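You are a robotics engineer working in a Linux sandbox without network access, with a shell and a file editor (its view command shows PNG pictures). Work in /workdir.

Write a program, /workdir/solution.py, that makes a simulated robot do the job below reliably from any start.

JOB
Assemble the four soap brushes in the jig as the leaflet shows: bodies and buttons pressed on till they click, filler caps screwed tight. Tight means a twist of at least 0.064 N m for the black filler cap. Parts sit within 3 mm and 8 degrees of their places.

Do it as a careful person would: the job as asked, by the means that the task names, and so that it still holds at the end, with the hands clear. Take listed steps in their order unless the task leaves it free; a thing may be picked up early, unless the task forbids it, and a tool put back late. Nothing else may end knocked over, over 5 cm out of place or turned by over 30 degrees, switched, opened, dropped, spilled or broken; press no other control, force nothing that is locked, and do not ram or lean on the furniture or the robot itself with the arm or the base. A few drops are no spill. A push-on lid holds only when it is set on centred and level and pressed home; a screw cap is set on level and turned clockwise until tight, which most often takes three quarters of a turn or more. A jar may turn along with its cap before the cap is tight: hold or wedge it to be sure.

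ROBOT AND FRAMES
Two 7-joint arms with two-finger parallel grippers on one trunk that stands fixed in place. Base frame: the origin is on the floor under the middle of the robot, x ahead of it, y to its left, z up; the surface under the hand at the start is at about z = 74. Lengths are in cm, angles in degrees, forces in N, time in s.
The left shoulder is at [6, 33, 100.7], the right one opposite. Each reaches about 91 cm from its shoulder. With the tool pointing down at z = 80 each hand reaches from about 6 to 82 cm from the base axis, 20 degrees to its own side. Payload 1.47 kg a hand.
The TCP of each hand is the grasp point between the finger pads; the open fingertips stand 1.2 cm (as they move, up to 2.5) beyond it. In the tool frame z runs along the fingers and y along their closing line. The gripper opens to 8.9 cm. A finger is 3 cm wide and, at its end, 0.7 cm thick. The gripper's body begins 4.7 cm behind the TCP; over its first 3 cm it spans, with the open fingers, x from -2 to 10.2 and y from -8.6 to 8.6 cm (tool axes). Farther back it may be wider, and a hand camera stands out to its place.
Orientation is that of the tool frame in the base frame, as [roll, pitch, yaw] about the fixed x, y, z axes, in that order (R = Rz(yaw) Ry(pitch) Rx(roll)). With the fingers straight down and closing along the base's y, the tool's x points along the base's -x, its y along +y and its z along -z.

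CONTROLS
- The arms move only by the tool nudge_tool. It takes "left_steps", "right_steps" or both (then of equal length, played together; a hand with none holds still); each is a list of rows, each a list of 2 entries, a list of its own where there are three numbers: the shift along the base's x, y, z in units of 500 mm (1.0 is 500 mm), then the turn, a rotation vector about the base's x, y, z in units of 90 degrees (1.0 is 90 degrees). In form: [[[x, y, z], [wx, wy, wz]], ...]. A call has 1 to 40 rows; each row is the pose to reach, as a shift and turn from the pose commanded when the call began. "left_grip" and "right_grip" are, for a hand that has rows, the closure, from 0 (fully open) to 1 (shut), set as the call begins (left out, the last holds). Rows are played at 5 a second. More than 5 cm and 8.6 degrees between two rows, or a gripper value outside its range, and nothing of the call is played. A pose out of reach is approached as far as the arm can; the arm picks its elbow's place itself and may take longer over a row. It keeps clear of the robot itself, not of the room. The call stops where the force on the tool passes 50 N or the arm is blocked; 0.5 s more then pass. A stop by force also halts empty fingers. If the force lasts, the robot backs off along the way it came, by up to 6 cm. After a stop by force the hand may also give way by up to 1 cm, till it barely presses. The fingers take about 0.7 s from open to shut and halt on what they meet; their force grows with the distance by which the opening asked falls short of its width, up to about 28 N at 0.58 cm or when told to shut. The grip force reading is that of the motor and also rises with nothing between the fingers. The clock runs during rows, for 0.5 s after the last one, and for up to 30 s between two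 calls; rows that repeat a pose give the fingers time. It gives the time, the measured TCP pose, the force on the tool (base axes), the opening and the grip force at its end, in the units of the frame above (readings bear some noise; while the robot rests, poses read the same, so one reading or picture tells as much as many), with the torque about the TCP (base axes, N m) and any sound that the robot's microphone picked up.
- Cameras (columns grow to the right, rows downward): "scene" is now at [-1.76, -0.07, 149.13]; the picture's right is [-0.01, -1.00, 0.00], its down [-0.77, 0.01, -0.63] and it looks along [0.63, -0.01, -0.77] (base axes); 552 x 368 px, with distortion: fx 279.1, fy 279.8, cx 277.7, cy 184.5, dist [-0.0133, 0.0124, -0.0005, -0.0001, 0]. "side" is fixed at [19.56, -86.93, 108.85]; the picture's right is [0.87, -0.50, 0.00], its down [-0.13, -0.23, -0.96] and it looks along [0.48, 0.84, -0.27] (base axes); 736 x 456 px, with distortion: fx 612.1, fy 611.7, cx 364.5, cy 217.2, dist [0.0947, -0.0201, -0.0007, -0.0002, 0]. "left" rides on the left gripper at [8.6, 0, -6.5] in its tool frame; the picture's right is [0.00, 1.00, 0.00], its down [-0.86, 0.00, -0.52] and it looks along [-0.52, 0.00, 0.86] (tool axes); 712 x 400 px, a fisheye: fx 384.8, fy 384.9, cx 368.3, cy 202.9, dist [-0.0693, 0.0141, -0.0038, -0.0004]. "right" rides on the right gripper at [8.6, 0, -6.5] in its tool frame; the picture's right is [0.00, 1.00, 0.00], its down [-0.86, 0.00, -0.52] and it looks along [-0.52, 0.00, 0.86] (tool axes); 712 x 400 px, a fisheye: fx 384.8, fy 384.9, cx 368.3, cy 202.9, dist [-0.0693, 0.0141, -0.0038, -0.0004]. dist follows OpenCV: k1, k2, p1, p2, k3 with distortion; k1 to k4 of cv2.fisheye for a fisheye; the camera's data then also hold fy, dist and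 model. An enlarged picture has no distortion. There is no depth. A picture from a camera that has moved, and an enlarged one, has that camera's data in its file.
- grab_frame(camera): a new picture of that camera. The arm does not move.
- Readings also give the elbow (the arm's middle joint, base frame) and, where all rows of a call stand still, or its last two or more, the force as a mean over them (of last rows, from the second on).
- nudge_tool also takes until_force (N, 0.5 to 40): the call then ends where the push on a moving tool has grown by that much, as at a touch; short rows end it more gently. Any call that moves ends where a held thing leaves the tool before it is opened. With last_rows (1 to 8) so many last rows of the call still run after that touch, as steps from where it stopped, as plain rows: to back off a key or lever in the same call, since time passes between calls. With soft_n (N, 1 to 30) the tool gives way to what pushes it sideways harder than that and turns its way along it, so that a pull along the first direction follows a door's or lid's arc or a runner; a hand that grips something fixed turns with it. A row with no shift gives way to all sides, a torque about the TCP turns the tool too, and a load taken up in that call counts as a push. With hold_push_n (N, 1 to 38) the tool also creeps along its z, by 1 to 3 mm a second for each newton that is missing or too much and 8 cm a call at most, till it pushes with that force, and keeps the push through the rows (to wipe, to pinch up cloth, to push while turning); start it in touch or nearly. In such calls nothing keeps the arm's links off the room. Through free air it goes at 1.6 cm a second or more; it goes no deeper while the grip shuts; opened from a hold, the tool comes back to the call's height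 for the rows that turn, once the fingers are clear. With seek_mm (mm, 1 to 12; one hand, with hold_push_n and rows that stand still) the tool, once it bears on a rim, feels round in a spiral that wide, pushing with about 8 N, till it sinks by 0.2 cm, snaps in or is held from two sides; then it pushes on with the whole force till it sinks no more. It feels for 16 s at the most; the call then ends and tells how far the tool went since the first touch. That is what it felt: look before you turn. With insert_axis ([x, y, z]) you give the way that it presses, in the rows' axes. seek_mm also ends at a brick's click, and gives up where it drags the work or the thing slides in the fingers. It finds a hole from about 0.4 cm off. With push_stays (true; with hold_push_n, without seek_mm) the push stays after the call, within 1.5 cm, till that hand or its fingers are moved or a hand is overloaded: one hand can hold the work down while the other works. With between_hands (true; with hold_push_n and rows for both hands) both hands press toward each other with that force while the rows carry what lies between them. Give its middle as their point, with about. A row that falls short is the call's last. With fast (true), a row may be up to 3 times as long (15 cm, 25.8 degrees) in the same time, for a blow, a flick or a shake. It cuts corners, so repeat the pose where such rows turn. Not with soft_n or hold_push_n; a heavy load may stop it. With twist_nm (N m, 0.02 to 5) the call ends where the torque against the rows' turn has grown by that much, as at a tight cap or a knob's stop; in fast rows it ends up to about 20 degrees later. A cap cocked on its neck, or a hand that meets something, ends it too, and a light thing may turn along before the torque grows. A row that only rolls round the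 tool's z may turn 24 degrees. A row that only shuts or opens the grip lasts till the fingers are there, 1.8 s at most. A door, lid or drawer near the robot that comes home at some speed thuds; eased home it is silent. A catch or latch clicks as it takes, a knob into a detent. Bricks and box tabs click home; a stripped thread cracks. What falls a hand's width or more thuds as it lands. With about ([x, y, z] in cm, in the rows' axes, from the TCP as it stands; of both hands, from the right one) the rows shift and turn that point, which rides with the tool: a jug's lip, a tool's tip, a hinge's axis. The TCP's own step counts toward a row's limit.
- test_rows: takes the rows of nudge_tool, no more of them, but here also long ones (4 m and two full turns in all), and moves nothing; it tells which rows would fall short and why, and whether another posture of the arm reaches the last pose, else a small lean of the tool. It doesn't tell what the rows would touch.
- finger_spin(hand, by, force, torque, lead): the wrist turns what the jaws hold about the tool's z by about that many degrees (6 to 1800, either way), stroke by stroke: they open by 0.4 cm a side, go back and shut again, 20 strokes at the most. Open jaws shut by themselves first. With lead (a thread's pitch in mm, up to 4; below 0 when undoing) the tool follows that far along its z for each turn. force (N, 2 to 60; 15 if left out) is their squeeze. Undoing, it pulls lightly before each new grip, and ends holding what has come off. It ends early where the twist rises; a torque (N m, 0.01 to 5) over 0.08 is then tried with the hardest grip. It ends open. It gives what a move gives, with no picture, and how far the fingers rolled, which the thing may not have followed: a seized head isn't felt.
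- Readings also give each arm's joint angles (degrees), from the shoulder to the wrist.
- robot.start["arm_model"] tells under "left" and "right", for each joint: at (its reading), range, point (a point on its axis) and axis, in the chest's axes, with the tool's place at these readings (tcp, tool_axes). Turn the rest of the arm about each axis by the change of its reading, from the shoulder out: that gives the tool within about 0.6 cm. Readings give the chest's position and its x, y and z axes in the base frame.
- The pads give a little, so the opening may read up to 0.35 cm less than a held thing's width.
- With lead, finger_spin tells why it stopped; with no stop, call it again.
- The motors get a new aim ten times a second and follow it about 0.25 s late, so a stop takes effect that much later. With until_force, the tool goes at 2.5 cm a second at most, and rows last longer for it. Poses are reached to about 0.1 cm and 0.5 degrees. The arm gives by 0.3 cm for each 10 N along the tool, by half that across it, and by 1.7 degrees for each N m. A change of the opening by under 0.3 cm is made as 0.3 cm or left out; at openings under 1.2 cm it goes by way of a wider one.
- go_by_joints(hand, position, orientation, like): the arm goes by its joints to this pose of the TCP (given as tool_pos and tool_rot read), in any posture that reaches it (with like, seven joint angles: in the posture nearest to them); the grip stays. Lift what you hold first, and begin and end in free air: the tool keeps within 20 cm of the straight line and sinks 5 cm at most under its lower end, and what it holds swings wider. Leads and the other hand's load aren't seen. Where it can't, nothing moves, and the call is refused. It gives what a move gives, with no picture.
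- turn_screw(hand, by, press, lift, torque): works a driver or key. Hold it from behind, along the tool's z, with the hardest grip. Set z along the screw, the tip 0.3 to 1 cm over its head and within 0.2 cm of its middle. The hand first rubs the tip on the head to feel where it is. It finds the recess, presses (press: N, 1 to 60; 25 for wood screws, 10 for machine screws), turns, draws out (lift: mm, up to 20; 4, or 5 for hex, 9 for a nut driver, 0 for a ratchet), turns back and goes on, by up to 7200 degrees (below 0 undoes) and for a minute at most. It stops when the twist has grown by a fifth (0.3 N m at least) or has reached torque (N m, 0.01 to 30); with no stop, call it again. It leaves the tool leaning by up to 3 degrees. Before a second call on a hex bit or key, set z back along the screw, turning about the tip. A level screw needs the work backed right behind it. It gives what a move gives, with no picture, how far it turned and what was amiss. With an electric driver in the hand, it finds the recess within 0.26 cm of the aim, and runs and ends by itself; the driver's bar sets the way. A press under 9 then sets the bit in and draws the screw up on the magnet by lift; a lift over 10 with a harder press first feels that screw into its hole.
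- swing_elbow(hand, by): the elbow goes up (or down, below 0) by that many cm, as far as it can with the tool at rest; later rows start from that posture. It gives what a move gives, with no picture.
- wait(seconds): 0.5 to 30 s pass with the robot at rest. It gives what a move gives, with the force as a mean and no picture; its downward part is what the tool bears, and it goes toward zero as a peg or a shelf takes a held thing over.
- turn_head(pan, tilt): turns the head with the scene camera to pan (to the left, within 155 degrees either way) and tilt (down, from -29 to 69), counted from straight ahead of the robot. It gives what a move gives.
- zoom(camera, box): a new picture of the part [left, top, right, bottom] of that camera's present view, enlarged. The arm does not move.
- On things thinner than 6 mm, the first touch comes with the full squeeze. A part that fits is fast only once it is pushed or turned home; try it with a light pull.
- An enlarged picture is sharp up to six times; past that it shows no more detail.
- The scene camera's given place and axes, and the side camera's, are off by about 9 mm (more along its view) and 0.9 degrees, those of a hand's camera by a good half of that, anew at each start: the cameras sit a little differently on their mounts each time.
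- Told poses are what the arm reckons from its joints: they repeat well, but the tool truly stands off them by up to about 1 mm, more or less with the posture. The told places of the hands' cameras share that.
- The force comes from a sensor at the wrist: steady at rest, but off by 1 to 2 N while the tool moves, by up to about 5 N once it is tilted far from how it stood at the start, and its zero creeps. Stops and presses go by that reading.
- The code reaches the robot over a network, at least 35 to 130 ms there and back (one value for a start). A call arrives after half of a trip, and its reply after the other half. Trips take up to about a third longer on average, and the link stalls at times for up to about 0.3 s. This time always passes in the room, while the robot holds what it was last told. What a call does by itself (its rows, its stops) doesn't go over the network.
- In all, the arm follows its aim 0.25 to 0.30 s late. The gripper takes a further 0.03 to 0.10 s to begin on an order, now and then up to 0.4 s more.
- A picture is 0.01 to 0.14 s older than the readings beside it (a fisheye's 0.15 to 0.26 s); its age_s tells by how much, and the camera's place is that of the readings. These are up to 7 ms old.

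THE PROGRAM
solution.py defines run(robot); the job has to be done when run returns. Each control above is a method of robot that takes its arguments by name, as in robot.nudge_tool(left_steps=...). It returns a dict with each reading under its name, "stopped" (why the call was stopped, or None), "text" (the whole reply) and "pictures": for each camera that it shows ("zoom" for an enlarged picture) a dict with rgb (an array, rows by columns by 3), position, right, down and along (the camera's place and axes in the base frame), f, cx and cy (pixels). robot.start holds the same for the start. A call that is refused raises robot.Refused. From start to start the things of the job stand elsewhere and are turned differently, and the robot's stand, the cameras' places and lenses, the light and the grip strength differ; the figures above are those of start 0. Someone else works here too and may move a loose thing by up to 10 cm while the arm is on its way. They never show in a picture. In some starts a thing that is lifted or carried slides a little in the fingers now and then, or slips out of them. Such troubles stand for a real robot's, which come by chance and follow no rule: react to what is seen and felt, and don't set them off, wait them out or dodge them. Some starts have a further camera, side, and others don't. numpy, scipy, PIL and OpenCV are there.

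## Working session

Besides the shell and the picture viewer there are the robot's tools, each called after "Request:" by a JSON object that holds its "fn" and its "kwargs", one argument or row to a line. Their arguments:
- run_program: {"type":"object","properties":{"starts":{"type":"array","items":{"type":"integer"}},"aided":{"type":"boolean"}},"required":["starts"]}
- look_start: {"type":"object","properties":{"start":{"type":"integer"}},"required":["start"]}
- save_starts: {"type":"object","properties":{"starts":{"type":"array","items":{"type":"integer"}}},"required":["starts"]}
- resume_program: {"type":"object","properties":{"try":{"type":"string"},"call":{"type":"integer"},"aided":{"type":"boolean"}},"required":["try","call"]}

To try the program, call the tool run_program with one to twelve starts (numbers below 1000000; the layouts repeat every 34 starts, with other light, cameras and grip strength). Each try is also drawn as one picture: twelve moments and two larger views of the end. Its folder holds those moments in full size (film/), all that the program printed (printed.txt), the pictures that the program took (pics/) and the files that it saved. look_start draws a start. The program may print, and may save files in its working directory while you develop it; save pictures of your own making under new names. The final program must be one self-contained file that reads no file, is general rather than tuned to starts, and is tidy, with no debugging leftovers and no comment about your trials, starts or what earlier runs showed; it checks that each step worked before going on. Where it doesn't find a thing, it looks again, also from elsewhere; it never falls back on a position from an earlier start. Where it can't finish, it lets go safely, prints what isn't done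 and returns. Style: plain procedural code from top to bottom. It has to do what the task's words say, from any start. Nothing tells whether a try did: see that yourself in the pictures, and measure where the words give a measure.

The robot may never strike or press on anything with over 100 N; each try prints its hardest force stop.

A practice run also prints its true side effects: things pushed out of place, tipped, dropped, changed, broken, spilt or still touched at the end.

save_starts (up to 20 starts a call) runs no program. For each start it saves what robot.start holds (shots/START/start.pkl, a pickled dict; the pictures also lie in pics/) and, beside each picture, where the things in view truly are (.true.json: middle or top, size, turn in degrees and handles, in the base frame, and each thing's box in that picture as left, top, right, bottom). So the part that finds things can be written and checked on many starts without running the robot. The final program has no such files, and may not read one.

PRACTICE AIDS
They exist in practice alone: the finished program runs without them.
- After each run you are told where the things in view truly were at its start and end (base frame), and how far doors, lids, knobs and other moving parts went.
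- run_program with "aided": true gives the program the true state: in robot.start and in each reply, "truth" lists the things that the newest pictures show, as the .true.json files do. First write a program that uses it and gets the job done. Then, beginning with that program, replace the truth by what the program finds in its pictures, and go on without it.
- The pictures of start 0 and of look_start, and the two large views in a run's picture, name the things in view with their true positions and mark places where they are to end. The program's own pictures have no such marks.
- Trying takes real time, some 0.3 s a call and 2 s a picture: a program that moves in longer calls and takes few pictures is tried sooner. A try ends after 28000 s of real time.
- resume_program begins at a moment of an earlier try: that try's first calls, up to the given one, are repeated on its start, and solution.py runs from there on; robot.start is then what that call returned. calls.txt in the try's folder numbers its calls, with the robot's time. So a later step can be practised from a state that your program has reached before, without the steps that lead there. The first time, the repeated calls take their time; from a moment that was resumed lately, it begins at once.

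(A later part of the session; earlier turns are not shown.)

```bash
cd /workdir; ls; ls src dev; wc -l src/*; cat /tmp/t1.txt | tail -40
```

```text
dev
pics
runs
shots
solution.py
src
start0
v
dev:
base.py
cal1.py
d1.py
e1.py
e2.py
e3.py
e4.py
e5.py
e6.py
e7.py
err0.pkl
fit1.py
fit2.py
jigs.pkl
lib.py
log.sh
mont.py
off.py
plan1.py
show.py
tri.py
truth.py
tune.py

src:
10_core.py
20_camera.py
30_space.py
35_shapes.py
40_survey.py
50_plan.py
dev_log.py
  186 src/10_core.py
  193 src/20_camera.py
  189 src/30_space.py
  245 src/35_shapes.py
  175 src/40_survey.py
  148 src/50_plan.py
   16 src/dev_log.py
 1152 total
start 0 jig [61.   -0.45]
   body 0  l[5.4] at(56,31) lean0 tool0 w2.7/3.6 -> rest lean0 tool0; r[0.9] at(44,4) lean0 tool5 w3.4/4.3 psi5 0.3s
   cap 2  r[25.0] at(58,-46) lean180 tool50 w2.2/3.1 -> rest lean105 tool25; r[13.6] at(48,-12) lean90 tool10 w2.2/3.1 -> rest lean25 tool55; r[3.2] at(48,-1) lean0 tool10 w2.2/3.1 psi10 1.6s
start 1 jig [61.   -5.45]
   pad 1  r[11.2] at(80,-24) lean23 tool22 w4.6/7.6 -> rest lean5 tool35; r[0.4] at(48,2) lean0 tool0 w3.0/3.9 psi0 0.6s
start 7 jig [61.    9.55]
   body 1  l[3.3] at(63,29) lean0 tool0 w3.4/4.3 -> rest lean0 tool0; l[0.6] at(44,10) lean0 tool0 w3.4/4.3 psi0 0.3s
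start 8 jig [51.    4.55]
   cap 1  l[25.7] at(41,-13) lean180 tool50 w2.2/3.1 -> rest lean105 tool25; l[15.1] at(38,9) lean90 tool10 w2.2/3.1 -> rest lean25 tool55; l[2.7] at(38,5) lean0 tool5 w2.2/3.1 psi5 2.1s
```

```bash
cd /workdir; cat src/10_core.py src/20_camera.py
```

```text
"""Assembles four soap brushes in their jig, in the order of the leaflet.

Lengths are in cm, angles in degrees, forces in N. A pose is a 4 x 4 matrix. The jig's frame has
its origin on the plate in the middle of the row of pockets, with x toward the cradles. A part's
frame has its origin in the middle of its underside (a body's: under its bore), with z upward.
"""
import cv2
import numpy as np
from scipy import ndimage
from scipy.optimize import least_squares
from scipy.spatial.transform import Rotation

HANDS = ("left", "right")
SHOULDER = {"left": np.array([6.0, 33.0, 100.7]), "right": np.array([6.0, -33.0, 100.7])}
FULL_OPENING = 8.88
UP = np.array([0.0, 0.0, 1.0])
HUES = {"green": 122.0, "blue": 211.0, "pink": 341.0, "yellow": 49.0, "orange": 17.0}
BRUSH_COLOURS = ("green", "blue", "pink", "yellow")
KINDS = ("pad", "body", "plunger", "button", "cap")
ROUND = {"plunger": "white", "button": "orange", "cap": "black"}

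TABLE_Z = 74.0
PLATE_HEIGHT = 2.1
MAT_HEIGHT = 0.9
STATION_Y = (9.9, 3.3, -3.3, -9.9)
LABEL_X = -3.72
NECK_X = 11.2

state = {}


# ---------------------------------------------------------------- geometry

def turn(axis, angle):
    """Rotation matrix about a named base axis or about a vector."""
    if isinstance(axis, str):
        axis = np.eye(3)["xyz".index(axis)]
    return Rotation.from_rotvec(np.asarray(axis, float) * angle, degrees=True).as_matrix()


def pose_of(position=(0, 0, 0), rotation=np.eye(3)):
    pose = np.eye(4)
    pose[:3, :3], pose[:3, 3] = rotation, position
    return pose


def shifted(pose, shift):
    return pose_of(pose[:3, 3] + shift, pose[:3, :3])


def inverse(pose):
    return np.linalg.inv(pose)


def carried(pose, points):
    """Points given in a frame, expressed outside it. Takes one pose or a stack of them."""
    points = np.asarray(points, float)
    origin = pose[..., :3, 3] if points.ndim == 1 else pose[..., None, :3, 3]
    return points @ np.swapaxes(pose[..., :3, :3], -1, -2) + origin


def unit(vectors):
    return vectors / np.maximum(np.linalg.norm(vectors, axis=-1, keepdims=True), 1e-9)


def wrap(angle):
    return (angle + 180.0) % 360.0 - 180.0


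def heading(vectors):
    return np.degrees(np.arctan2(vectors[..., 1], vectors[..., 0]))


def angle_between(first, second):
    return np.degrees(np.arccos(np.clip(np.sum(first * second, axis=-1), -1.0, 1.0)))


def rotation_vector(rotation):
    return Rotation.from_matrix(rotation).as_rotvec(degrees=True)


def tool_rotation(yaw, tilt=0.0):
    """Fingers down with the camera on the side that yaw points to; tilt swings them that way."""
    return turn("z", yaw) @ turn("y", -tilt) @ np.diag([1.0, -1.0, -1.0])


def fingertip(width):
    """How far the fingertips stand beyond the TCP at an opening."""
    return np.interp(width, [0, 1.2, 2.2, 3.2, 4, 5, 7, FULL_OPENING],
                     [2.46, 2.53, 2.53, 2.5, 2.44, 2.27, 1.89, 1.24])


CAMERA_MOUNT = pose_of([8.62, 0.0, -6.45], turn("y", -31.2) @ turn("z", 90))


# ---------------------------------------------------------------- moving the arms

def command(name, **arguments):
    state["reply"] = getattr(state["robot"], name)(**arguments)
    return state["reply"]


def reading(hand, name):
    return np.array(state["reply"][hand + "_" + name], float)


def tool_pose(hand):
    rotation = Rotation.from_euler("xyz", reading(hand, "tool_rot"), degrees=True)
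    return pose_of(reading(hand, "tool_pos"), rotation.as_matrix())


def rows_for(poses, base):
    return [[((pose[:3, 3] - base[:3, 3]) / 50).tolist(),
             (rotation_vector(pose[:3, :3] @ base[:3, :3].T) / 90).tolist()] for pose in poses]


def play(hand, poses, width=None, loaded=False, **options):
    """Plays poses as rows and keeps track of the commanded pose. Returns why it stopped, if so."""
    if width is not None:
        options[hand + "_grip"] = float(np.clip(1 - width / FULL_OPENING, 0, 1))
    options[hand + "_steps"] = rows_for(poses, state["aim"][hand])
    reply = command("nudge_tool", **options)
    state["clicked"] |= "heard: snap" in reply["text"]
    state["dropped"] |= "left the tool" in (reply["stopped"] or "")
    error = tool_pose(hand)[:3, 3] - poses[-1][:3, 3]
    if reply["stopped"] or (not loaded and np.linalg.norm(error) > 0.5):
        state["aim"][hand], state["trust"][hand] = tool_pose(hand), 1
        return reply["stopped"] or "fell short"
    state["aim"][hand] = poses[-1]
    if not loaded:
        state["trust"][hand] = min(state["trust"][hand] + 1, 4)
        twist = rotation_vector(tool_pose(hand)[:3, :3] @ poses[-1][:3, :3].T)
        share = 1 / state["trust"][hand]
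        state["aim"][hand] = pose_of(poses[-1][:3, 3] + share * error,
                                     turn(twist, share / 2) @ poses[-1][:3, :3])
    return None


def lean_and_yaw(pose):
    """Splits the tool's orientation into a lean (a level rotation vector) and a yaw."""
    axis = np.cross(-UP, pose[:3, 2])
    lean = unit(axis) * angle_between(-UP, pose[:3, 2])
    return lean, heading(turn(lean, -1) @ pose[:3, 0])


def between(hand, start, end, step=4.0, wrist=0.0):
    """Rows from start to end. The yaw goes the way round that keeps the last joint in range."""
    (lean0, yaw0), (lean1, yaw1) = lean_and_yaw(start), lean_and_yaw(end)
    bearing0, bearing1 = (heading(pose[:3, 3] - SHOULDER[hand]) for pose in (start, end))
    yaw0 = bearing0 + wrist + wrap(yaw0 - bearing0 - wrist)
    yaw1 = bearing1 + wrap(yaw1 - bearing1)
    if abs(wrap(yaw1 - yaw0)) < 20:
        yaw1 = yaw0 + wrap(yaw1 - yaw0)
    way = end[:3, 3] - start[:3, 3]
    count = int(max(np.linalg.norm(way) / step,
                    np.hypot(np.linalg.norm(lean1 - lean0), yaw1 - yaw0) / 7.5)) + 1
    return [pose_of(start[:3, 3] + way * share,
                    turn(lean0 + (lean1 - lean0) * share, 1)
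                    @ tool_rotation(yaw0 + (yaw1 - yaw0) * share))
            for share in np.arange(1, count + 1) / count]


def move(hand, *waypoints, width=None, settle=0, step=4.0):
    """Goes through free air by straight legs. Returns why it stopped, if it did."""
    wrist = reading(hand, "joint angles")[6] * (1 if hand == "left" else -1)
    poses, start = [], state["aim"][hand]
    for waypoint in waypoints:
        leg = between(hand, start, waypoint, step, wrist if abs(wrist) > 120 else 0.0)
        if len(leg) > 2:
            leg = (between(hand, start, leg[0], step / 2, wrist) + leg[1:-1]
                   + between(hand, leg[-2], waypoint, step / 2.5))
        poses += leg
        start = waypoint
    poses += [start] * settle
    while poses:
        turns = [np.linalg.norm(row[1]) for row in rows_for(poses[:40], state["aim"][hand])]
        count = next((index for index, size in enumerate(turns) if size > 1.8), len(turns))
        stopped = play(hand, poses[:count], width)
        if stopped:
            return stopped
        poses = poses[count:]
    return None


def set_width(hand, width):
    return play(hand, [state["aim"][hand]], width, loaded=True)


# ---------------------------------------------------------------- cameras

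def view_of(camera, picture):
    """A picture with its camera's corrected pose and with its colour cast taken out."""
    axes = np.array([picture["right"], picture["down"], picture["along"]], float).T
    told = pose_of(picture["position"], Rotation.from_matrix(axes).as_matrix())
    return {"camera": camera, "told": told, "pose": told @ state["mount_error"][camera],
            "image": picture["rgb"].astype(np.float32) * state["white"][camera],
            "focal": np.array([picture["f"], picture.get("fy", picture["f"])]),
            "middle": np.array([picture["cx"], picture["cy"]]),
            "model": picture.get("model"), "dist": picture.get("dist")}


def project(view, points):
    local = (np.asarray(points, float) - view["pose"][:3, 3]) @ view["pose"][:3, :3]
    flat = local[..., :2] / np.maximum(local[..., 2:], 1e-3)
    radius = np.maximum(np.linalg.norm(flat, axis=-1, keepdims=True), 1e-9)
    if view["model"] == "fisheye":
        angle = np.arctan(radius)
        flat = flat * angle / radius * np.polyval([*view["dist"][::-1], 1.0], angle ** 2)
    elif view["model"]:
        flat = flat * np.polyval([view["dist"][1], view["dist"][0], 1.0], radius ** 2)
    return flat * view["focal"] + view["middle"]


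def in_picture(view, pixels, margin=2):
    size = np.array(view["image"].shape[1::-1])
    return np.all((pixels > margin) & (pixels < size - 1 - margin), axis=-1)


def sample(image, pixels, border=cv2.BORDER_REPLICATE):
    """Reads an image at a two-dimensional array of pixels."""
    pixels = np.clip(pixels, -5000, 5000).astype(np.float32)
    return cv2.remap(image, pixels[..., 0], pixels[..., 1], cv2.INTER_LINEAR, borderMode=border)


def take(camera, points=None):
    """A new picture; with points, enlarged on them. A hand's picture is retaken until it is still."""
    robot = state["robot"]
    for _ in range(3):
        lens = dict(state["lens"][camera])
        if camera in HANDS:
            lens["told"] = tool_pose(camera) @ state["mount"][camera]
            lens["pose"] = lens["told"] @ state["mount_error"][camera]
        if points is None:
            view = view_of(camera, robot.grab_frame(camera=camera)["pictures"][camera])
            state["lens"][camera] = view
        else:
            pixels, size = project(lens, points), np.array(lens["image"].shape[1::-1])
            low = np.clip(pixels.min(0), 0, size - 40)
            high = np.clip(pixels.max(0), low + 40, size)
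            box = [int(value) for value in (*low, *high)]
            view = view_of(camera, robot.zoom(camera=camera, box=box)["pictures"]["zoom"])
        if camera not in HANDS or np.linalg.norm(view["told"][:3, 3] - lens["told"][:3, 3]) < 0.1:
            break
        log("not still", camera, view["told"][:3, 3] - lens["told"][:3, 3])
        command("wait", seconds=0.5)
    if camera in HANDS: state.setdefault("mounts", []).append((camera, (inverse(tool_pose(camera)) @ view["told"])[:3, 3]))  # DEV
    return view


def around(point, radius):
    return point + radius * np.vstack([np.eye(3), -np.eye(3)])


def floor_grid(frame, xs, ys, height, cell):
    """A level grid of points in a frame; rows run along its x, columns along its y."""
    x, y = np.meshgrid(np.arange(*xs, cell), np.arange(*ys, cell), indexing="ij")
    return carried(frame, np.stack([x, y, np.full_like(x, height)], -1).reshape(-1, 3)).reshape(*x.shape, 3)


def from_above(view, grid):
    return sample(view["image"], project(view, grid), cv2.BORDER_CONSTANT)


def blur(image, sigma):
    return cv2.GaussianBlur(image.astype(np.float32), (0, 0), sigma)


def ramp(values, low, high):
    return np.clip((values - low) / (high - low), 0, 1)


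def hue_and_saturation(image):
    hsv = cv2.cvtColor(np.maximum(image, 1).astype(np.float32), cv2.COLOR_RGB2HSV)
    return hsv[..., 0], hsv[..., 1] * hsv[..., 2] / (hsv[..., 2] + 8)


def colour_mask(image, colour):
    """How much each pixel looks like the plastic of that colour, from 0 to 1."""
    hue, saturation = hue_and_saturation(image)
    if colour == "black":
        return ramp(image[..., 0], 105, 80) * ramp(image[..., 0] / (image[..., 2] + 6), 1.3, 1.1)
    if colour == "white":
        return ramp(image[..., 0], 70, 95) * ramp(saturation, 0.32, 0.22)
    spread, least = {"green": (45, 0.14), "blue": (28, 0.30), "pink": (22, 0.24),
                     "yellow": (13, 0.42), "orange": (16, 0.58)}[colour]
    return (ramp(np.abs(wrap(hue - HUES[colour])), spread + 4, spread - 4)
            * ramp(saturation, least - 0.05, least + 0.05))


# ---------------------------------------------------------------- finding the jig

def label_points(jig):
    return carried(jig, [[LABEL_X, y, 0.05] for y in STATION_Y])


def tint_of(image):
    """Colour without brightness; a colour cast only adds a constant to it."""
    logs = np.log(image + 12)
    return logs - logs.mean(-1, keepdims=True)


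def label_tints():
    """The direction in which each label's colour differs from grey, one column a colour."""
    hsv = np.float32([[[HUES[colour], 0.5, 200] for colour in BRUSH_COLOURS]])
    return unit(tint_of(cv2.cvtColor(hsv, cv2.COLOR_HSV2RGB)[0])).T


def search_jig(view):
    """Finds the row of four coloured labels. Returns how clear it is and the jig's rough pose."""
    cell, best = 0.2, (0.0, None)
    for yaw in range(-30, 31, 3):
        frame = pose_of([60, 0, TABLE_Z + PLATE_HEIGHT], turn("z", yaw))
        grid = floor_grid(frame, (-35, 35), (-50, 50), 0, cell)
        tint = tint_of(cv2.blur(from_above(view, grid), (11, 3))) @ label_tints()
        beside = [np.roll(tint, shift, (0, 1)) for shift in ((0, 16), (0, -16), (8, 0), (-8, 0))]
        label = tint - np.max(beside, axis=0)
        stations = np.array([np.roll(label, -round(y / cell), 1) for y in STATION_Y])
        row = np.minimum(stations.max(-1).min(0), stations.max(0).min(-1))
        if row.max() > best[0]:
            middle = grid[np.unravel_index(row.argmax(), row.shape)]
            best = (row.max(), pose_of(middle, frame[:3, :3]) @ pose_of([-LABEL_X, 0, 0]))
    return best


def find_labels(view, jig, slack):
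    """The pixel and the colour of each label that is wholly seen within slack of its place."""
    cell, found = 0.04, {}
    for index, y in enumerate(STATION_Y):
        eye = carried(inverse(jig), view["pose"][:3, 3])
        grid = floor_grid(jig, (LABEL_X - 1 - slack, LABEL_X + 1 + slack), (y - 3.2, y + 3.2), 0.05, cell)
        if eye[0] - LABEL_X > 0.36 * eye[2] or not in_picture(view, project(view, grid[40:-40, 30:-30])).all():
            continue
        image = blur(from_above(view, grid), 1.5)
        shade = image / np.maximum(image.mean(-1, keepdims=True), 0.6 * np.percentile(image, 75))
        shade -= shade.mean(-1, keepdims=True)
        strengths = (shade - np.median(shade, axis=(0, 1))) @ label_tints()
        for colour, strength in zip(BRUSH_COLOURS, np.moveaxis(strengths, -1, 0)):
            level = np.sort(strength, axis=None)[-int(1.2 / cell ** 2)]
            count, _, boxes, middles = cv2.connectedComponentsWithStats(np.uint8(strength > 0.55 * level))
            for box, middle in zip(boxes[1:count] * cell, middles[1:count]):
                whole = 2.5 < box[2] < 3.3 and 0.7 < box[3] < 1.6 and box[4] * cell > 0.7 * box[2] * box[3]
                if whole and level > found.get(index, (0.1,))[0]:
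                    point = sample(grid.astype(np.float32), middle[None, None])[0, 0]
                    found[index] = (level, project(view, point), colour)
    return {index: label[1:] for index, label in found.items()}


def mount_pose(error):
    return pose_of(error[:3], turn(error[3:6], 1))


def fit_mount(views, labels, jig, jig_is_known):
    """Fits a camera's mounting error, and the jig's pose unless it is known, to the labels' pixels."""
    def jig_pose(values):
        return pose_of(jig[:3, 3] + values[6:9], turn("z", values[9]) @ jig[:3, :3])

    def misfit(values):
        points, gaps = label_points(jig_pose(values)), []
        for view, found in zip(views, labels):
            pixels = project(dict(view, pose=view["told"] @ mount_pose(values)), points)
            gaps += [pixels[index] - pixel for index, (pixel, _) in found.items()]
        spread = [0.5] * 6 + ([0.001] * 4 if jig_is_known else [5, 5, 0.04, 5])
        return np.concatenate(gaps + [0.5 * values / spread])

    result = least_squares(misfit, np.zeros(10), loss="soft_l1")
    return mount_pose(result.x), jig_pose(result.x), np.median(np.abs(result.fun[:-10]))


def balance_white(camera, views, jig):
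    """Sets a camera's colour gains so that the mat beside the jig shows as a faintly blue mid grey."""
    colours = []
    for view in views:
        grid = floor_grid(jig, (-6, 16), (-41, 41), MAT_HEIGHT - PLATE_HEIGHT, 0.5)
        beside = np.abs(carried(inverse(jig), grid.reshape(-1, 3))[:, 1]) > 16
        image = from_above(view, grid).reshape(-1, 3)
        colours.append(image[beside & (image.min(-1) > 50)])
    mat = np.concatenate(colours)
    tint, level = np.median(tint_of(mat), axis=0), np.median(mat.mean(-1))
    state["white"][camera] *= np.float32([0.955, 1.01, 1.035] / np.exp(1.1 * tint) * 125 / level)
```

```bash
cd /workdir; cat src/30_space.py src/35_shapes.py
```

```text
# ---------------------------------------------------------------- room to move

def box_corners(xs, ys, zs):
    return np.array([[x, y, z] for x in xs for y in ys for z in zs], float)


def disc_corners(radius, zs, x=0.0, y=0.0):
    angles = np.radians(np.arange(0, 360, 30))
    return np.array([[x + radius * np.cos(a), y + radius * np.sin(a), z] for a in angles for z in zs])


MAT_Z, FLOOR_Z = MAT_HEIGHT - PLATE_HEIGHT, -PLATE_HEIGHT
MAT = box_corners((-6.2, 17.2), (-42, 42), (FLOOR_Z, MAT_Z))
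PLATE = box_corners((-4.4, 15.4), (-13.7, 13.7), (MAT_Z, 0))
FENCES = [box_corners((-5.1, 16.1), (-5, 5), (MAT_Z, -0.3)), box_corners((0.5, 10.5), (-14.4, 14.4), (MAT_Z, -0.3))]
POCKETS = [box_corners((-2.78, 2.78), (y - 1.98, y + 1.98), (0, 1.05)) for y in STATION_Y]
CRADLES = [box_corners((10.3, 12.1), (y - 2.1, y + 2.1), (0, 3.25)) for y in STATION_Y]
HOLDERS = [disc_corners(0.95, (MAT_Z, MAT_Z + 0.45), 6.5, -19.4 - 5.8 * index) for index in range(4)]
BINS = [box_corners((20.5, 46), (26, 60), (FLOOR_Z, 8.5)), box_corners((-10, 18), (46, 66), (FLOOR_Z, 4.5))]
LEAFLET = [box_corners((25 + 0.42 * rise, 46), (-29, 27), (FLOOR_Z, FLOOR_Z + rise + 1.5))
           for rise in np.arange(0, 28, 1.5)]
BLOCKS = {
    "pad": [box_corners((-2.3, 2.3), (-1.5, 1.5), (0, 2.2)), disc_corners(0.6, (2.2, 2.6))],
    "body": [box_corners((-2.7, 3), (-1.72, 1.72), (0, 2)), box_corners((3, 13.35), (-1.5, 1.5), (0, 2)),
             disc_corners(0.7, (2, 2.8), NECK_X)],
    "plunger": [disc_corners(0.6, (0, 2.4))],
    "button": [disc_corners(1.1, (0, 1.3))],
    "cap": [disc_corners(1.1, (0, 1.4))],
}
MIDDLE = {"pad": np.array([0, 0, 1.85]), "body": np.array([5.3, 0, 1.0]), "plunger": np.array([0, 0, 1.2]),
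          "button": np.array([0, 0, 0.65]), "cap": np.array([0, 0, 0.7])}
MAP_CELL, MAP_CORNER, MAP_SIZE = 0.1, np.array([-45.0, -75.0]), (920, 1500)


def map_cells(points):
    bench = state["bench"]
    flat = (points[..., :2] - bench[:2, 3]) @ bench[:2, :2]
    return np.clip(np.rint((flat - MAP_CORNER) / MAP_CELL), 0, np.array(MAP_SIZE) - 1).astype(np.int32)


def height_map(blocks):
    """Heights above the floor of the table with convex blocks standing on it."""
    heights = np.full(MAP_SIZE, state["bench"][2, 3] + FLOOR_Z, np.float32)
    for block in sorted(blocks, key=lambda corners: corners[:, 2].max()):
        hull = cv2.convexHull(np.ascontiguousarray(map_cells(block)[:, ::-1]))
        cv2.fillConvexPoly(heights, hull, float(block[:, 2].max()))
    return heights


def height_at(heights, points):
    cells = map_cells(points)
    return heights[cells[..., 0], cells[..., 1]]


def middle_of(part):
    return carried(part["pose"], MIDDLE[part["kind"]])


def blocks_of(part):
    return [carried(part["pose"], block) for block in BLOCKS[part["kind"]]]


def obstacles(*ignored):
    """Height maps of all but the ignored parts, widened by a narrow, a middling and a wide margin."""
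    blocks = [carried(state["bench"], block)
              for block in [MAT, PLATE] + FENCES + POCKETS + CRADLES + HOLDERS + BINS + LEAFLET]
    for part in state["parts"]:
        if not any(part is other for other in ignored):
            blocks += blocks_of(part)
    heights = height_map(blocks)
    return [cv2.dilate(heights, cv2.getStructuringElement(cv2.MORPH_ELLIPSE, (size, size))) for size in (3, 9, 17)]


def finger_points(narrow, wide):
    """The outside of both fingers as they move between two openings, in the tool's frame."""
    tip, points = fingertip(narrow), []
    for side in (-1, 1):
        for y in np.linspace(narrow / 2, wide / 2 + 0.72, 3):
            points += [[x, side * y, tip] for x in np.linspace(-1.5, 1.5, 7)]
            points += [[x, side * y, tip - back] for x in (-1.5, 1.5) for back in (0.6, 1.2, 2, 3)]
        points += [[x, side * (wide / 2 + 1.45), tip - back] for x in (-1.3, -0.45, 0.45, 1.3) for back in (1.2, 2.4)]
    return np.array(points)


def hand_points(wide):
    """The outside of the knuckles, the gripper's body, the camera and the wrist, in the tool's frame."""
    points = [[x, y, z] for z, out in ((-1.2, 2.7), (-3, 4.2)) for x in (-1.9, 1.9)
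              for y in np.linspace(-wide / 2 - out, wide / 2 + out, 7)]
    points += [[x, y, z] for z in (-4.7, -7.7) for x in (-2, 2) for y in np.linspace(-1, 1, 9) * (4.6 + wide / 2)]
    points += [[x, y, z] for z in (-4.7, -8) for x in (6, 10.2) for y in (-3, -1, 1, 3)]
    points += [[-5.9, y, z] for y in (-1.8, 1.8) for z in (-8, -12)]
    return np.vstack([points, disc_corners(3.9, (-9, -12)), disc_corners(5.5, (-15,)), disc_corners(6.5, (-20,))])


def clearance(poses, points, heights):
    """How far the lowest of the points stays above the map at each pose."""
    placed = carried(poses, points)
    return np.min(placed[..., 2] - height_at(heights, placed), axis=-1)


def stretch(hand, poses):
    """Distance from the shoulder to the wrist, which is 64.9 when the arm is straight."""
    to_shoulder = SHOULDER[hand] - carried(poses, [0, 0, -24.7])
    along = np.sum(to_shoulder * poses[..., :3, 2], axis=-1)
    return np.hypot(along, np.sqrt(np.sum(to_shoulder ** 2, axis=-1) - along ** 2) - 7.6)


def strain(hand, poses):
    """How awkward poses are for an arm; infinite where it should not go."""
    length = stretch(hand, poses)
    outward = poses[..., :3, 3] - SHOULDER[hand]
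    wind = np.abs(wrap(heading(poses[..., :3, 0] + poses[..., :3, 2] * poses[..., 2:3, 0]) - heading(outward)))
    lean = angle_between(poses[..., :3, 2], -UP)
    across = heading(outward) * (1 if hand == "right" else -1)
    cost = (3 * ramp(length, 61, 64.3) ** 2 + ramp(length, 36, 28) + (wind / 110) ** 2
            + (lean / 40) ** 2 + 2 * ramp(wind, 125, 155) + 3 * ramp(across, 40, 70))
    allowed = (length < 64.3) & (length > 26) & (wind < np.interp(lean, [25, 45], [155, 60])) & (lean < 57)
    return np.where(allowed, cost, np.inf)


def travel(hand, goal, width=None, load=None, settle=1):
    """Goes to a pose, over whatever lies between. The load is the part in the hand."""
    for other in HANDS:
        if other != hand and state["busy"] == other:
            park(other)
    state["busy"] = hand
    start, opening = state["aim"][hand], max(float(reading(hand, "width")), width or 0)
    points = [finger_points(0, opening), hand_points(opening)]
    if load:
        points += [carried(load["grasp"], block) for block in BLOCKS[load["kind"]]]
    way = np.array(between(hand, start, goal, step=0.7))
    way = np.array([step for pair in zip([start, *way], way) for step in between(hand, *pair, step=0.35)])
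    heights = obstacles(load)[2]
    if np.linalg.norm(goal[:2, 3] - start[:2, 3]) > 5:
        heights = np.maximum(heights, state["bench"][2, 3] + MAT_Z + 2.2)
    lack = 1.2 - clearance(way, np.vstack(points), heights)
    height = np.max(np.where(lack > 0, way[:, 2, 3] + lack, 0))
    corners = [shifted(pose, UP * (height - pose[2, 3])) for pose in (start, goal) if height > pose[2, 3] + 0.2]
    return move(hand, *corners, goal, width=width, settle=settle)


def park(hand):
    """Takes a hand to its side of the table, out of the other's way and of the head's view."""
    goal = pose_of([34, SHOULDER[hand][1] * 1.45, 103], tool_rotation(0, 10))
    state["busy"] = None
    if "bench" in state:
        travel(hand, goal, settle=0)
    else:
        move(hand, goal)
    state["busy"] = None


def eye_pose(point, yaw, tilt, distance, above):
    """The tool pose that has a point so many degrees above the middle of the hand's picture."""
    rotation = tool_rotation(yaw, tilt)
    sight = rotation @ CAMERA_MOUNT[:3, :3] @ turn("x", above)[:, 2]
    return pose_of(point - sight * distance - rotation @ CAMERA_MOUNT[:3, 3], rotation)


def viewpoint(hand, point, distance, earlier=()):
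    """A clear pose to look at a point from, at an angle to the earlier views."""
    bearing = heading(point - SHOULDER[hand])
    poses = np.array([eye_pose(point, bearing + yaw, tilt, distance, above) for yaw in range(-75, 76, 15)
                      for tilt in range(0, 46, 9) for above in (-8, 0, 8, 15)])
    sights = unit(carried(poses, CAMERA_MOUNT[:3, 3]) - point)
    points = np.vstack([finger_points(FULL_OPENING, FULL_OPENING), hand_points(FULL_OPENING)])
    heights = np.maximum(obstacles()[2], state["bench"][2, 3] + MAT_Z + 2)
    cost = strain(hand, poses) + ((angle_between(sights, UP) - 27) / 12) ** 2
    cost += np.where(clearance(poses, points, heights) < 1.5, np.inf, 0) + 3 * ramp(stretch(hand, poses), 60, 63)
    lines = point + sights[:, None] * np.arange(3.0, 12.0, 0.5)[:, None]
    cost += 5 * np.any(lines[..., 2] < height_at(heights, lines), axis=1)
    for view in earlier:
        cost += 6 * ramp(angle_between(sights, unit(view["pose"][:3, 3] - point)), 36, 0)
    return poses[np.argmin(cost)] if np.isfinite(cost.min()) else None


def nearer_hand(point):
    return min(HANDS, key=lambda hand: np.linalg.norm(point - SHOULDER[hand]) - 4 * (hand == state["busy"]))


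def look(hand, point, radius, distance, earlier=()):
    """An enlarged picture of a place from a new viewpoint, or None if there is no such viewpoint."""
    pose = viewpoint(hand, point, distance, earlier)
    if pose is None:
        return None
    travel(hand, pose, width=FULL_OPENING, settle=2)
    return take(hand, around(point, radius))


# ---------------------------------------------------------------- the parts' edges
# Edges are a table with one row for each bit of edge: its point, its direction, the normals of the
# two faces that meet there, its weight if both faces are seen, and its weight if only one is.

def circle(radius, x=0.0):
    angles = np.radians(np.arange(0, 360, 10))
    return np.column_stack([x + radius * np.cos(angles), radius * np.sin(angles), 0 * angles])


def mirrored(half):
    """A closed outline from the corners of its half on the +y side, listed from +x to -x."""
    return np.array([[x, y, 0] for x, y in half] + [[x, -y, 0] for x, y in half[::-1]], float)


def rim(outline, inset, z, slopes, crease=1.0, silhouette=1.0):
    """A level edge round an outline. The slopes are the elevations of its faces' normals."""
    rows = []
    for start, end in zip(outline, np.roll(outline, -1, 0)):
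        length, along = np.linalg.norm(end - start), unit(end - start)
        outward, count = np.cross(along, UP), int(length / 0.25) + 1
        faces = [np.cos(slope) * outward + np.sin(slope) * UP for slope in np.radians(slopes)]
        for share in (np.arange(count) + 0.5) / count:
            point = start + (end - start) * share - inset * outward + z * UP
            rows.append([*point, *along, *faces[0], *faces[1], crease * length / count, silhouette * length / count])
    return np.array(rows)


def flank(outline, low, high):
    """The upright edges at an outline's corners; they count where they are part of the silhouette."""
    outward = np.cross(unit(np.roll(outline, -1, 0) - outline), UP)
    count = int((high - low) / 0.15) + 1
    return np.array([[*(corner + (low + (high - low) * share) * UP), *UP, *before, *after, 0, (high - low) / count]
                     for corner, before, after in zip(outline, np.roll(outward, 1, 0), outward)
                     for share in (np.arange(count) + 0.5) / count])


def drum(outline, low, high, bevels, crease):
    """An upright prism with a bevel at its lower and at its upper edge."""
    foot, top = bevels
    return np.vstack([rim(outline, foot, low, (-90, -45), crease), rim(outline, 0, low + foot, (-45, 0), 0),
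                      flank(outline, low + foot, high - top),
                      rim(outline, 0, high - top, (0, 45), crease), rim(outline, top, high, (45, 90), crease)])


PAD_OUTLINE = mirrored([(2.29, 1.38), (2.17, 1.5), (-2.17, 1.5), (-2.29, 1.38)])
BODY_OUTLINE = mirrored([(13.4, 0.45), (13.1, 1.15), (12.2, 1.5), (9.0, 1.5), (6.0, 1.3), (3.6, 1.35), (1.85, 1.7),
                         (-1.7, 1.7), (-2.45, 1.2), (-2.7, 0.3)])
WINDOW_OUTLINE = mirrored([(9.25, 0.45), (8.9, 0.8), (4.85, 0.8), (4.5, 0.45)])
EDGES = {
    "pad": np.vstack([drum(PAD_OUTLINE, 1.53, 2.18, (0.1, 0.1), 0.02), rim(circle(0.43), 0, 2.6, (90, 90), 0.5)]),
    "body": np.vstack([drum(BODY_OUTLINE, 0, 1.98, (0.1, 0.06), 0.05), rim(WINDOW_OUTLINE, 0, 2.0, (90, 90), 0.3),
                       rim(circle(0.68), 0, 2.0, (90, 90), 1.0), rim(circle(0.41, NECK_X), 0, 2.8, (90, 90), 3.0)]),
    "plunger": np.vstack([drum(circle(0.6), 0, 2.4, (0.12, 0.08), 0.4)]
                         + [rim(circle(0.6), 0, z, (0, 0), 0.3) for z in (0.6, 0.75)]),
    "button": np.vstack([drum(circle(1.1), 0, 1.28, (0.04, 0.04), 0.1), rim(circle(0.65), 0, 0, (-90, -90), 1.5)]),
    "cap": np.vstack([drum(circle(1.08), 0, 1.39, (0.02, 0.03), 0.2), rim(circle(0.71), 0, 0, (-90, -90), 1.5)]),
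}


def model_of(kind, colour, xs=(-9, 99), above=-1.0):
    """What the fit needs to know of a part, or of the piece of it within xs and above a height."""
    edges = EDGES[kind]
    edges = edges[(edges[:, 0] > xs[0]) & (edges[:, 0] < xs[1]) & (edges[:, 2] > above)]
    low, high = edges[:, :3].min(0), edges[:, :3].max(0)
    return {"edges": edges, "colour": colour, "middle": (low + high) / 2, "size": np.linalg.norm(high - low)}


# ---------------------------------------------------------------- fitting edges to pictures

def magnification(view, points):
    """Pixels for each cm at the points."""
    return view["focal"][0] / ((points - view["pose"][:3, 3]) @ view["pose"][:3, 2])


def visible_edges(view, edges, pose):
    """The points, pixels, normals in the picture and weights of the bits of edge that face a camera."""
    sight = carried(inverse(pose), view["pose"][:3, 3]) - edges[:, :3]
    facing = sum(np.sum(edges[:, start:start + 3] * sight, axis=1) > 0 for start in (6, 9))
    weights = np.choose(facing, [0, edges[:, 13], edges[:, 12]])
    edges, weights = edges[weights > 0], weights[weights > 0]
    points = carried(pose, edges[:, :3])
    pixels = project(view, points)
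    along = project(view, points + 0.01 * edges[:, 3:6] @ pose[:3, :3].T) - pixels
    weights = weights * np.linalg.norm(along, axis=1) / (0.01 * magnification(view, points))
    return points, pixels, unit(along[:, ::-1] * [1, -1]), weights


def features(view, point, colour):
    """The picture as smooth channels in which a change of colour counts more than one of brightness."""
    if view.get("features for") != colour:
        logs = np.log(blur(view["image"], max(0.012 * magnification(view, point), 0.8)) + 20)
        level, weight = logs.mean(-1, keepdims=True), 0.45 if colour in HUES else 0.85
        view.update({"features for": colour, "features": 2.9 * (logs - level) + weight * level})
    return view["features"]


def edge_field(view, point, colour, cell):
    """A small picture of how clearly edges run at each angle, and its scale."""
    scale = 1 / (cell * magnification(view, point))
    fine = cv2.resize(features(view, point, colour), None, fx=2 * scale, fy=2 * scale, interpolation=cv2.INTER_AREA)
    down, right = np.gradient(fine, axis=(0, 1))
    double = np.stack([np.sum(right ** 2 - down ** 2, -1), np.sum(2 * right * down, -1)], -1)
    field = double / (np.linalg.norm(double, axis=-1, keepdims=True) + 0.045 ** 2)
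    mask = colour_mask(cv2.resize(view["image"], field.shape[1::-1], interpolation=cv2.INTER_AREA), colour)
    field *= cv2.dilate(np.float32(mask), np.ones((7, 7)))[..., None]
    return cv2.resize(blur(field, 1.6), None, fx=0.5, fy=0.5, interpolation=cv2.INTER_AREA), scale


def search_poses(views, model, rotations, middles, count, handicap=0.0):
    """The few poses, among these rotations and places of the model's middle, that best explain the pictures."""
    centre, cell = middles.mean((0, 1)), np.interp(model["size"], [4, 16], [0.07, 0.13])
    fields = [edge_field(view, centre, model["colour"], cell) for view in views]
    places = [(project(view, middles) + 0.5) * scale - 0.5 for view, (_, scale) in zip(views, fields)]
    found = []
    for rotation in rotations:
        score, pose = -handicap, pose_of(centre - rotation @ model["middle"], rotation)
        for view, (field, scale), place in zip(views, fields, places):
            _, pixels, normals, weights = visible_edges(view, model["edges"], pose)
            offsets = np.int32(np.rint((pixels - project(view, centre)) * scale)).clip(-150, 150)
            reach = int(np.abs(offsets).max(initial=1))
            template = np.zeros((2 * reach + 1, 2 * reach + 1, 2), np.float32)
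            double = np.column_stack([normals[:, 0] ** 2 - normals[:, 1] ** 2, 2 * normals[:, 0] * normals[:, 1]])
            np.add.at(template, (offsets[:, 1] + reach, offsets[:, 0] + reach), double * weights[:, None])
            padded = cv2.copyMakeBorder(field, reach, reach, reach, reach, cv2.BORDER_CONSTANT)
            match = cv2.matchTemplate(padded, template, cv2.TM_CCORR)
            score = score + sample(match, place, cv2.BORDER_CONSTANT) - 0.15 * weights.sum()
        found.append((score.max(), shifted(pose, middles.reshape(-1, 3)[score.argmax()] - centre)))
    return [pose for _, pose in sorted(found, key=lambda entry: -entry[0])[:count]]


def edge_gaps(view, model, pose, reach):
    """For each visible bit of edge: how far off the nearest clear edge in the picture is, and how clear."""
    channels = features(view, carried(pose, model["middle"]), model["colour"])
    points, pixels, normals, weights = visible_edges(view, model["edges"], pose)
    offsets, zoom = np.linspace(-reach, reach, 41), magnification(view, points)[:, None, None]
    line = pixels[:, None] + normals[:, None] * offsets[:, None] * zoom
    steps = [0.02 * zoom * direction[:, None] for direction in (normals, normals[:, ::-1] * [1, -1])]
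    across, along = (np.linalg.norm(sample(channels, line + step) - sample(channels, line - step), axis=-1)
                     for step in steps)
    summit = (across >= np.roll(across, 1, 1)) & (across >= np.roll(across, -1, 1)) & (np.abs(offsets) < reach)
    clear = np.maximum(across - along, 0) * summit * in_picture(view, pixels)[:, None]
    nearest = np.argmax(np.sqrt(clear) * np.exp(-(offsets / reach) ** 2), axis=1)
    clear = clear[np.arange(len(points)), nearest]
    return points, normals / zoom[:, 0], weights, offsets[nearest], clear ** 2 / (clear ** 2 + 0.06 ** 2)


def refine_pose(views, model, pose, expected=None, spread=(3, 3, 3, 60, 60, 60), axes=np.eye(3)):
    """Moves a pose onto the edges in the pictures. Returns it with the matched and the whole length of edge.

    The spread tells by how much, along and about the axes, it is likely to differ from the expected pose.
    """
    expected, middle = pose if expected is None else expected, model["middle"]
    stiffness = 0.03 / np.array(spread)[:, None] * np.kron(np.eye(2), axes.T)
    for reach in (0.25, 0.25, 0.18, 0.18, 0.12, 0.12, 0.08, 0.06, 0.06, 0.06):
        centre, rows, gaps, trust, whole = carried(pose, middle), [], [], [], 0.0
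        for view in views:
            points, normals, weights, offsets, clear = edge_gaps(view, model, pose, reach)
            slopes = np.column_stack([np.sum((project(view, points + 0.01 * axis) - project(view, points)) * normals, 1)
                                      for axis in np.eye(3)]) / 0.01
            rows.append(np.hstack([slopes, np.radians(np.cross(points - centre, slopes))]))
            gaps.append(offsets)
            trust.append(weights * clear)
            whole += weights.sum()
        rows, gaps, trust = np.vstack(rows), np.concatenate(gaps), np.concatenate(trust)
        back = np.concatenate([carried(expected, middle) - centre, rotation_vector(expected[:3, :3] @ pose[:3, :3].T)])
        change = np.zeros(6)
        for _ in range(4):
            root = np.sqrt(trust / (1 + ((gaps - rows @ change) / (0.3 * reach)) ** 2))
            change = np.linalg.lstsq(np.vstack([rows * root[:, None], stiffness]),
                                     np.concatenate([gaps * root, stiffness @ back]), rcond=None)[0]
        rotation = turn(change[3:], 1) @ pose[:3, :3]
        pose = pose_of(centre + change[:3] - rotation @ middle, rotation)
    return pose, np.sum(trust * np.exp(-(gaps / 0.05) ** 2)), whole


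def lattice(centre, spans, step, axes=np.eye(3)):
    """Points round a centre, as an array with one row for each column of them."""
    ticks = [np.arange(-round(span / step), round(span / step) + 1) * step for span in spans]
    return centre + np.stack(np.meshgrid(*ticks), -1).reshape(-1, len(ticks[2]), 3) @ axes.T


def fit_near(view, model, expected, spans, spread, axes=np.eye(3), pitches=(0,)):
    """The pose near an expected one that a picture shows, and the share of the edges that match."""
    rotations = [turn(axes[:, 1], pitch) @ expected[:3, :3] for pitch in pitches]
    middles = lattice(carried(expected, model["middle"]), spans, 0.07, axes)
    starts = [expected] + search_poses([view], model, rotations, middles, 2)
    pose, matched, whole = max((refine_pose([view], model, start, expected, spread, axes) for start in starts),
                               key=lambda fit: fit[1])
    return pose, matched / whole


def leanings(tilts, step):
    """Rotations that lean the z axis by these angles, in directions about a step apart."""
    return [turn("z", yaw) @ turn("y", tilt) @ turn("z", -yaw) for tilt in tilts
            for yaw in np.linspace(0, 360, max(1, round(360 * np.sin(np.radians(tilt)) / step)), endpoint=False)]


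def likely_rotations(kind, toppled):
    """The ways in which a part may stand; for pads and bodies either the upright or the toppled ways."""
    if kind == "body":
        leans = [turn("x", roll) for roll in (30, -30, 90, -90, 180)] if toppled else leanings([0], 1) + [
            turn("y", pitch) for pitch in (-9, 9)]
        return [turn("z", yaw) @ lean for yaw in range(0, 360, 3) for lean in leans]
    if kind == "pad":
        leans = leanings((55, 90, 165) if toppled else (0, 17, 34), 22)
        return [lean @ turn("z", spin) for lean in leans for spin in range(0, 180, 15 if toppled else 9)]
    return leanings(range(0, 181, 15), 15)


def likeness(views, model, pose):
    """How much the inside of a part's outline shows the part's colour."""
    inside = carried(pose, (model["edges"][::7, :3] + model["middle"]) / 2)
    return np.mean([colour_mask(sample(view["image"], project(view, inside)[None]), model["colour"]) for view in views])


def judge_fit(views, part, model, pose):
    """The merit of a pose and the share of its edges that match. Each view may be a little off."""
    fits = [refine_pose([view], model, pose, spread=(0.05, 0.05, 0.05, 0.3, 0.3, 0.3)) for view in views]
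    matched, whole = sum(fit[1] for fit in fits), sum(fit[2] for fit in fits)
    sunk = ramp(-clearance(pose, np.vstack(BLOCKS[part["kind"]]), state["lowest ground"]), 0.35, 1.0)
    unlike = ramp(likeness(views, model, pose), 0.5, 0.2) if part["kind"] in ROUND else 0.0
    share = matched / whole - 0.4 * (sunk + unlike)
    return (share - 0.45) * whole, share


def fit_loose(views, part, slack):
    """The pose of a loose part within slack of its rough place, and the share of the edges that match."""
    kind, model, fits = part["kind"], model_of(part["kind"], part["colour"]), []
    middles = lattice(middle_of(part) + 0.4 * UP, (slack, slack, 1.0 + slack / 4), 0.08 + slack / 70)
    taken = np.zeros(middles.shape[:2], np.float32)
    for other in state["parts"]:
        if other["measured"] and other["colour"] == part["colour"] and other is not part:
            taken += 9 * (np.linalg.norm(middles - middle_of(other), axis=-1) < 1.0)
    flip = pose_of(model["middle"], turn("x", 180)) @ pose_of(-model["middle"])
    for toppled in (False,) if kind in ROUND else (False, True):
        for start in search_poses(views, model, likely_rotations(kind, toppled), middles, 5, taken):
            for pose in (start, start @ flip) if kind in ROUND else (start,):
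                pose = refine_pose(views, model, pose)[0]
                fits.append((*judge_fit(views, part, model, pose), pose))
        _, share, pose = max(fits, key=lambda fit: fit[0])
        if share > 0.6:
            break
    return pose, share
```

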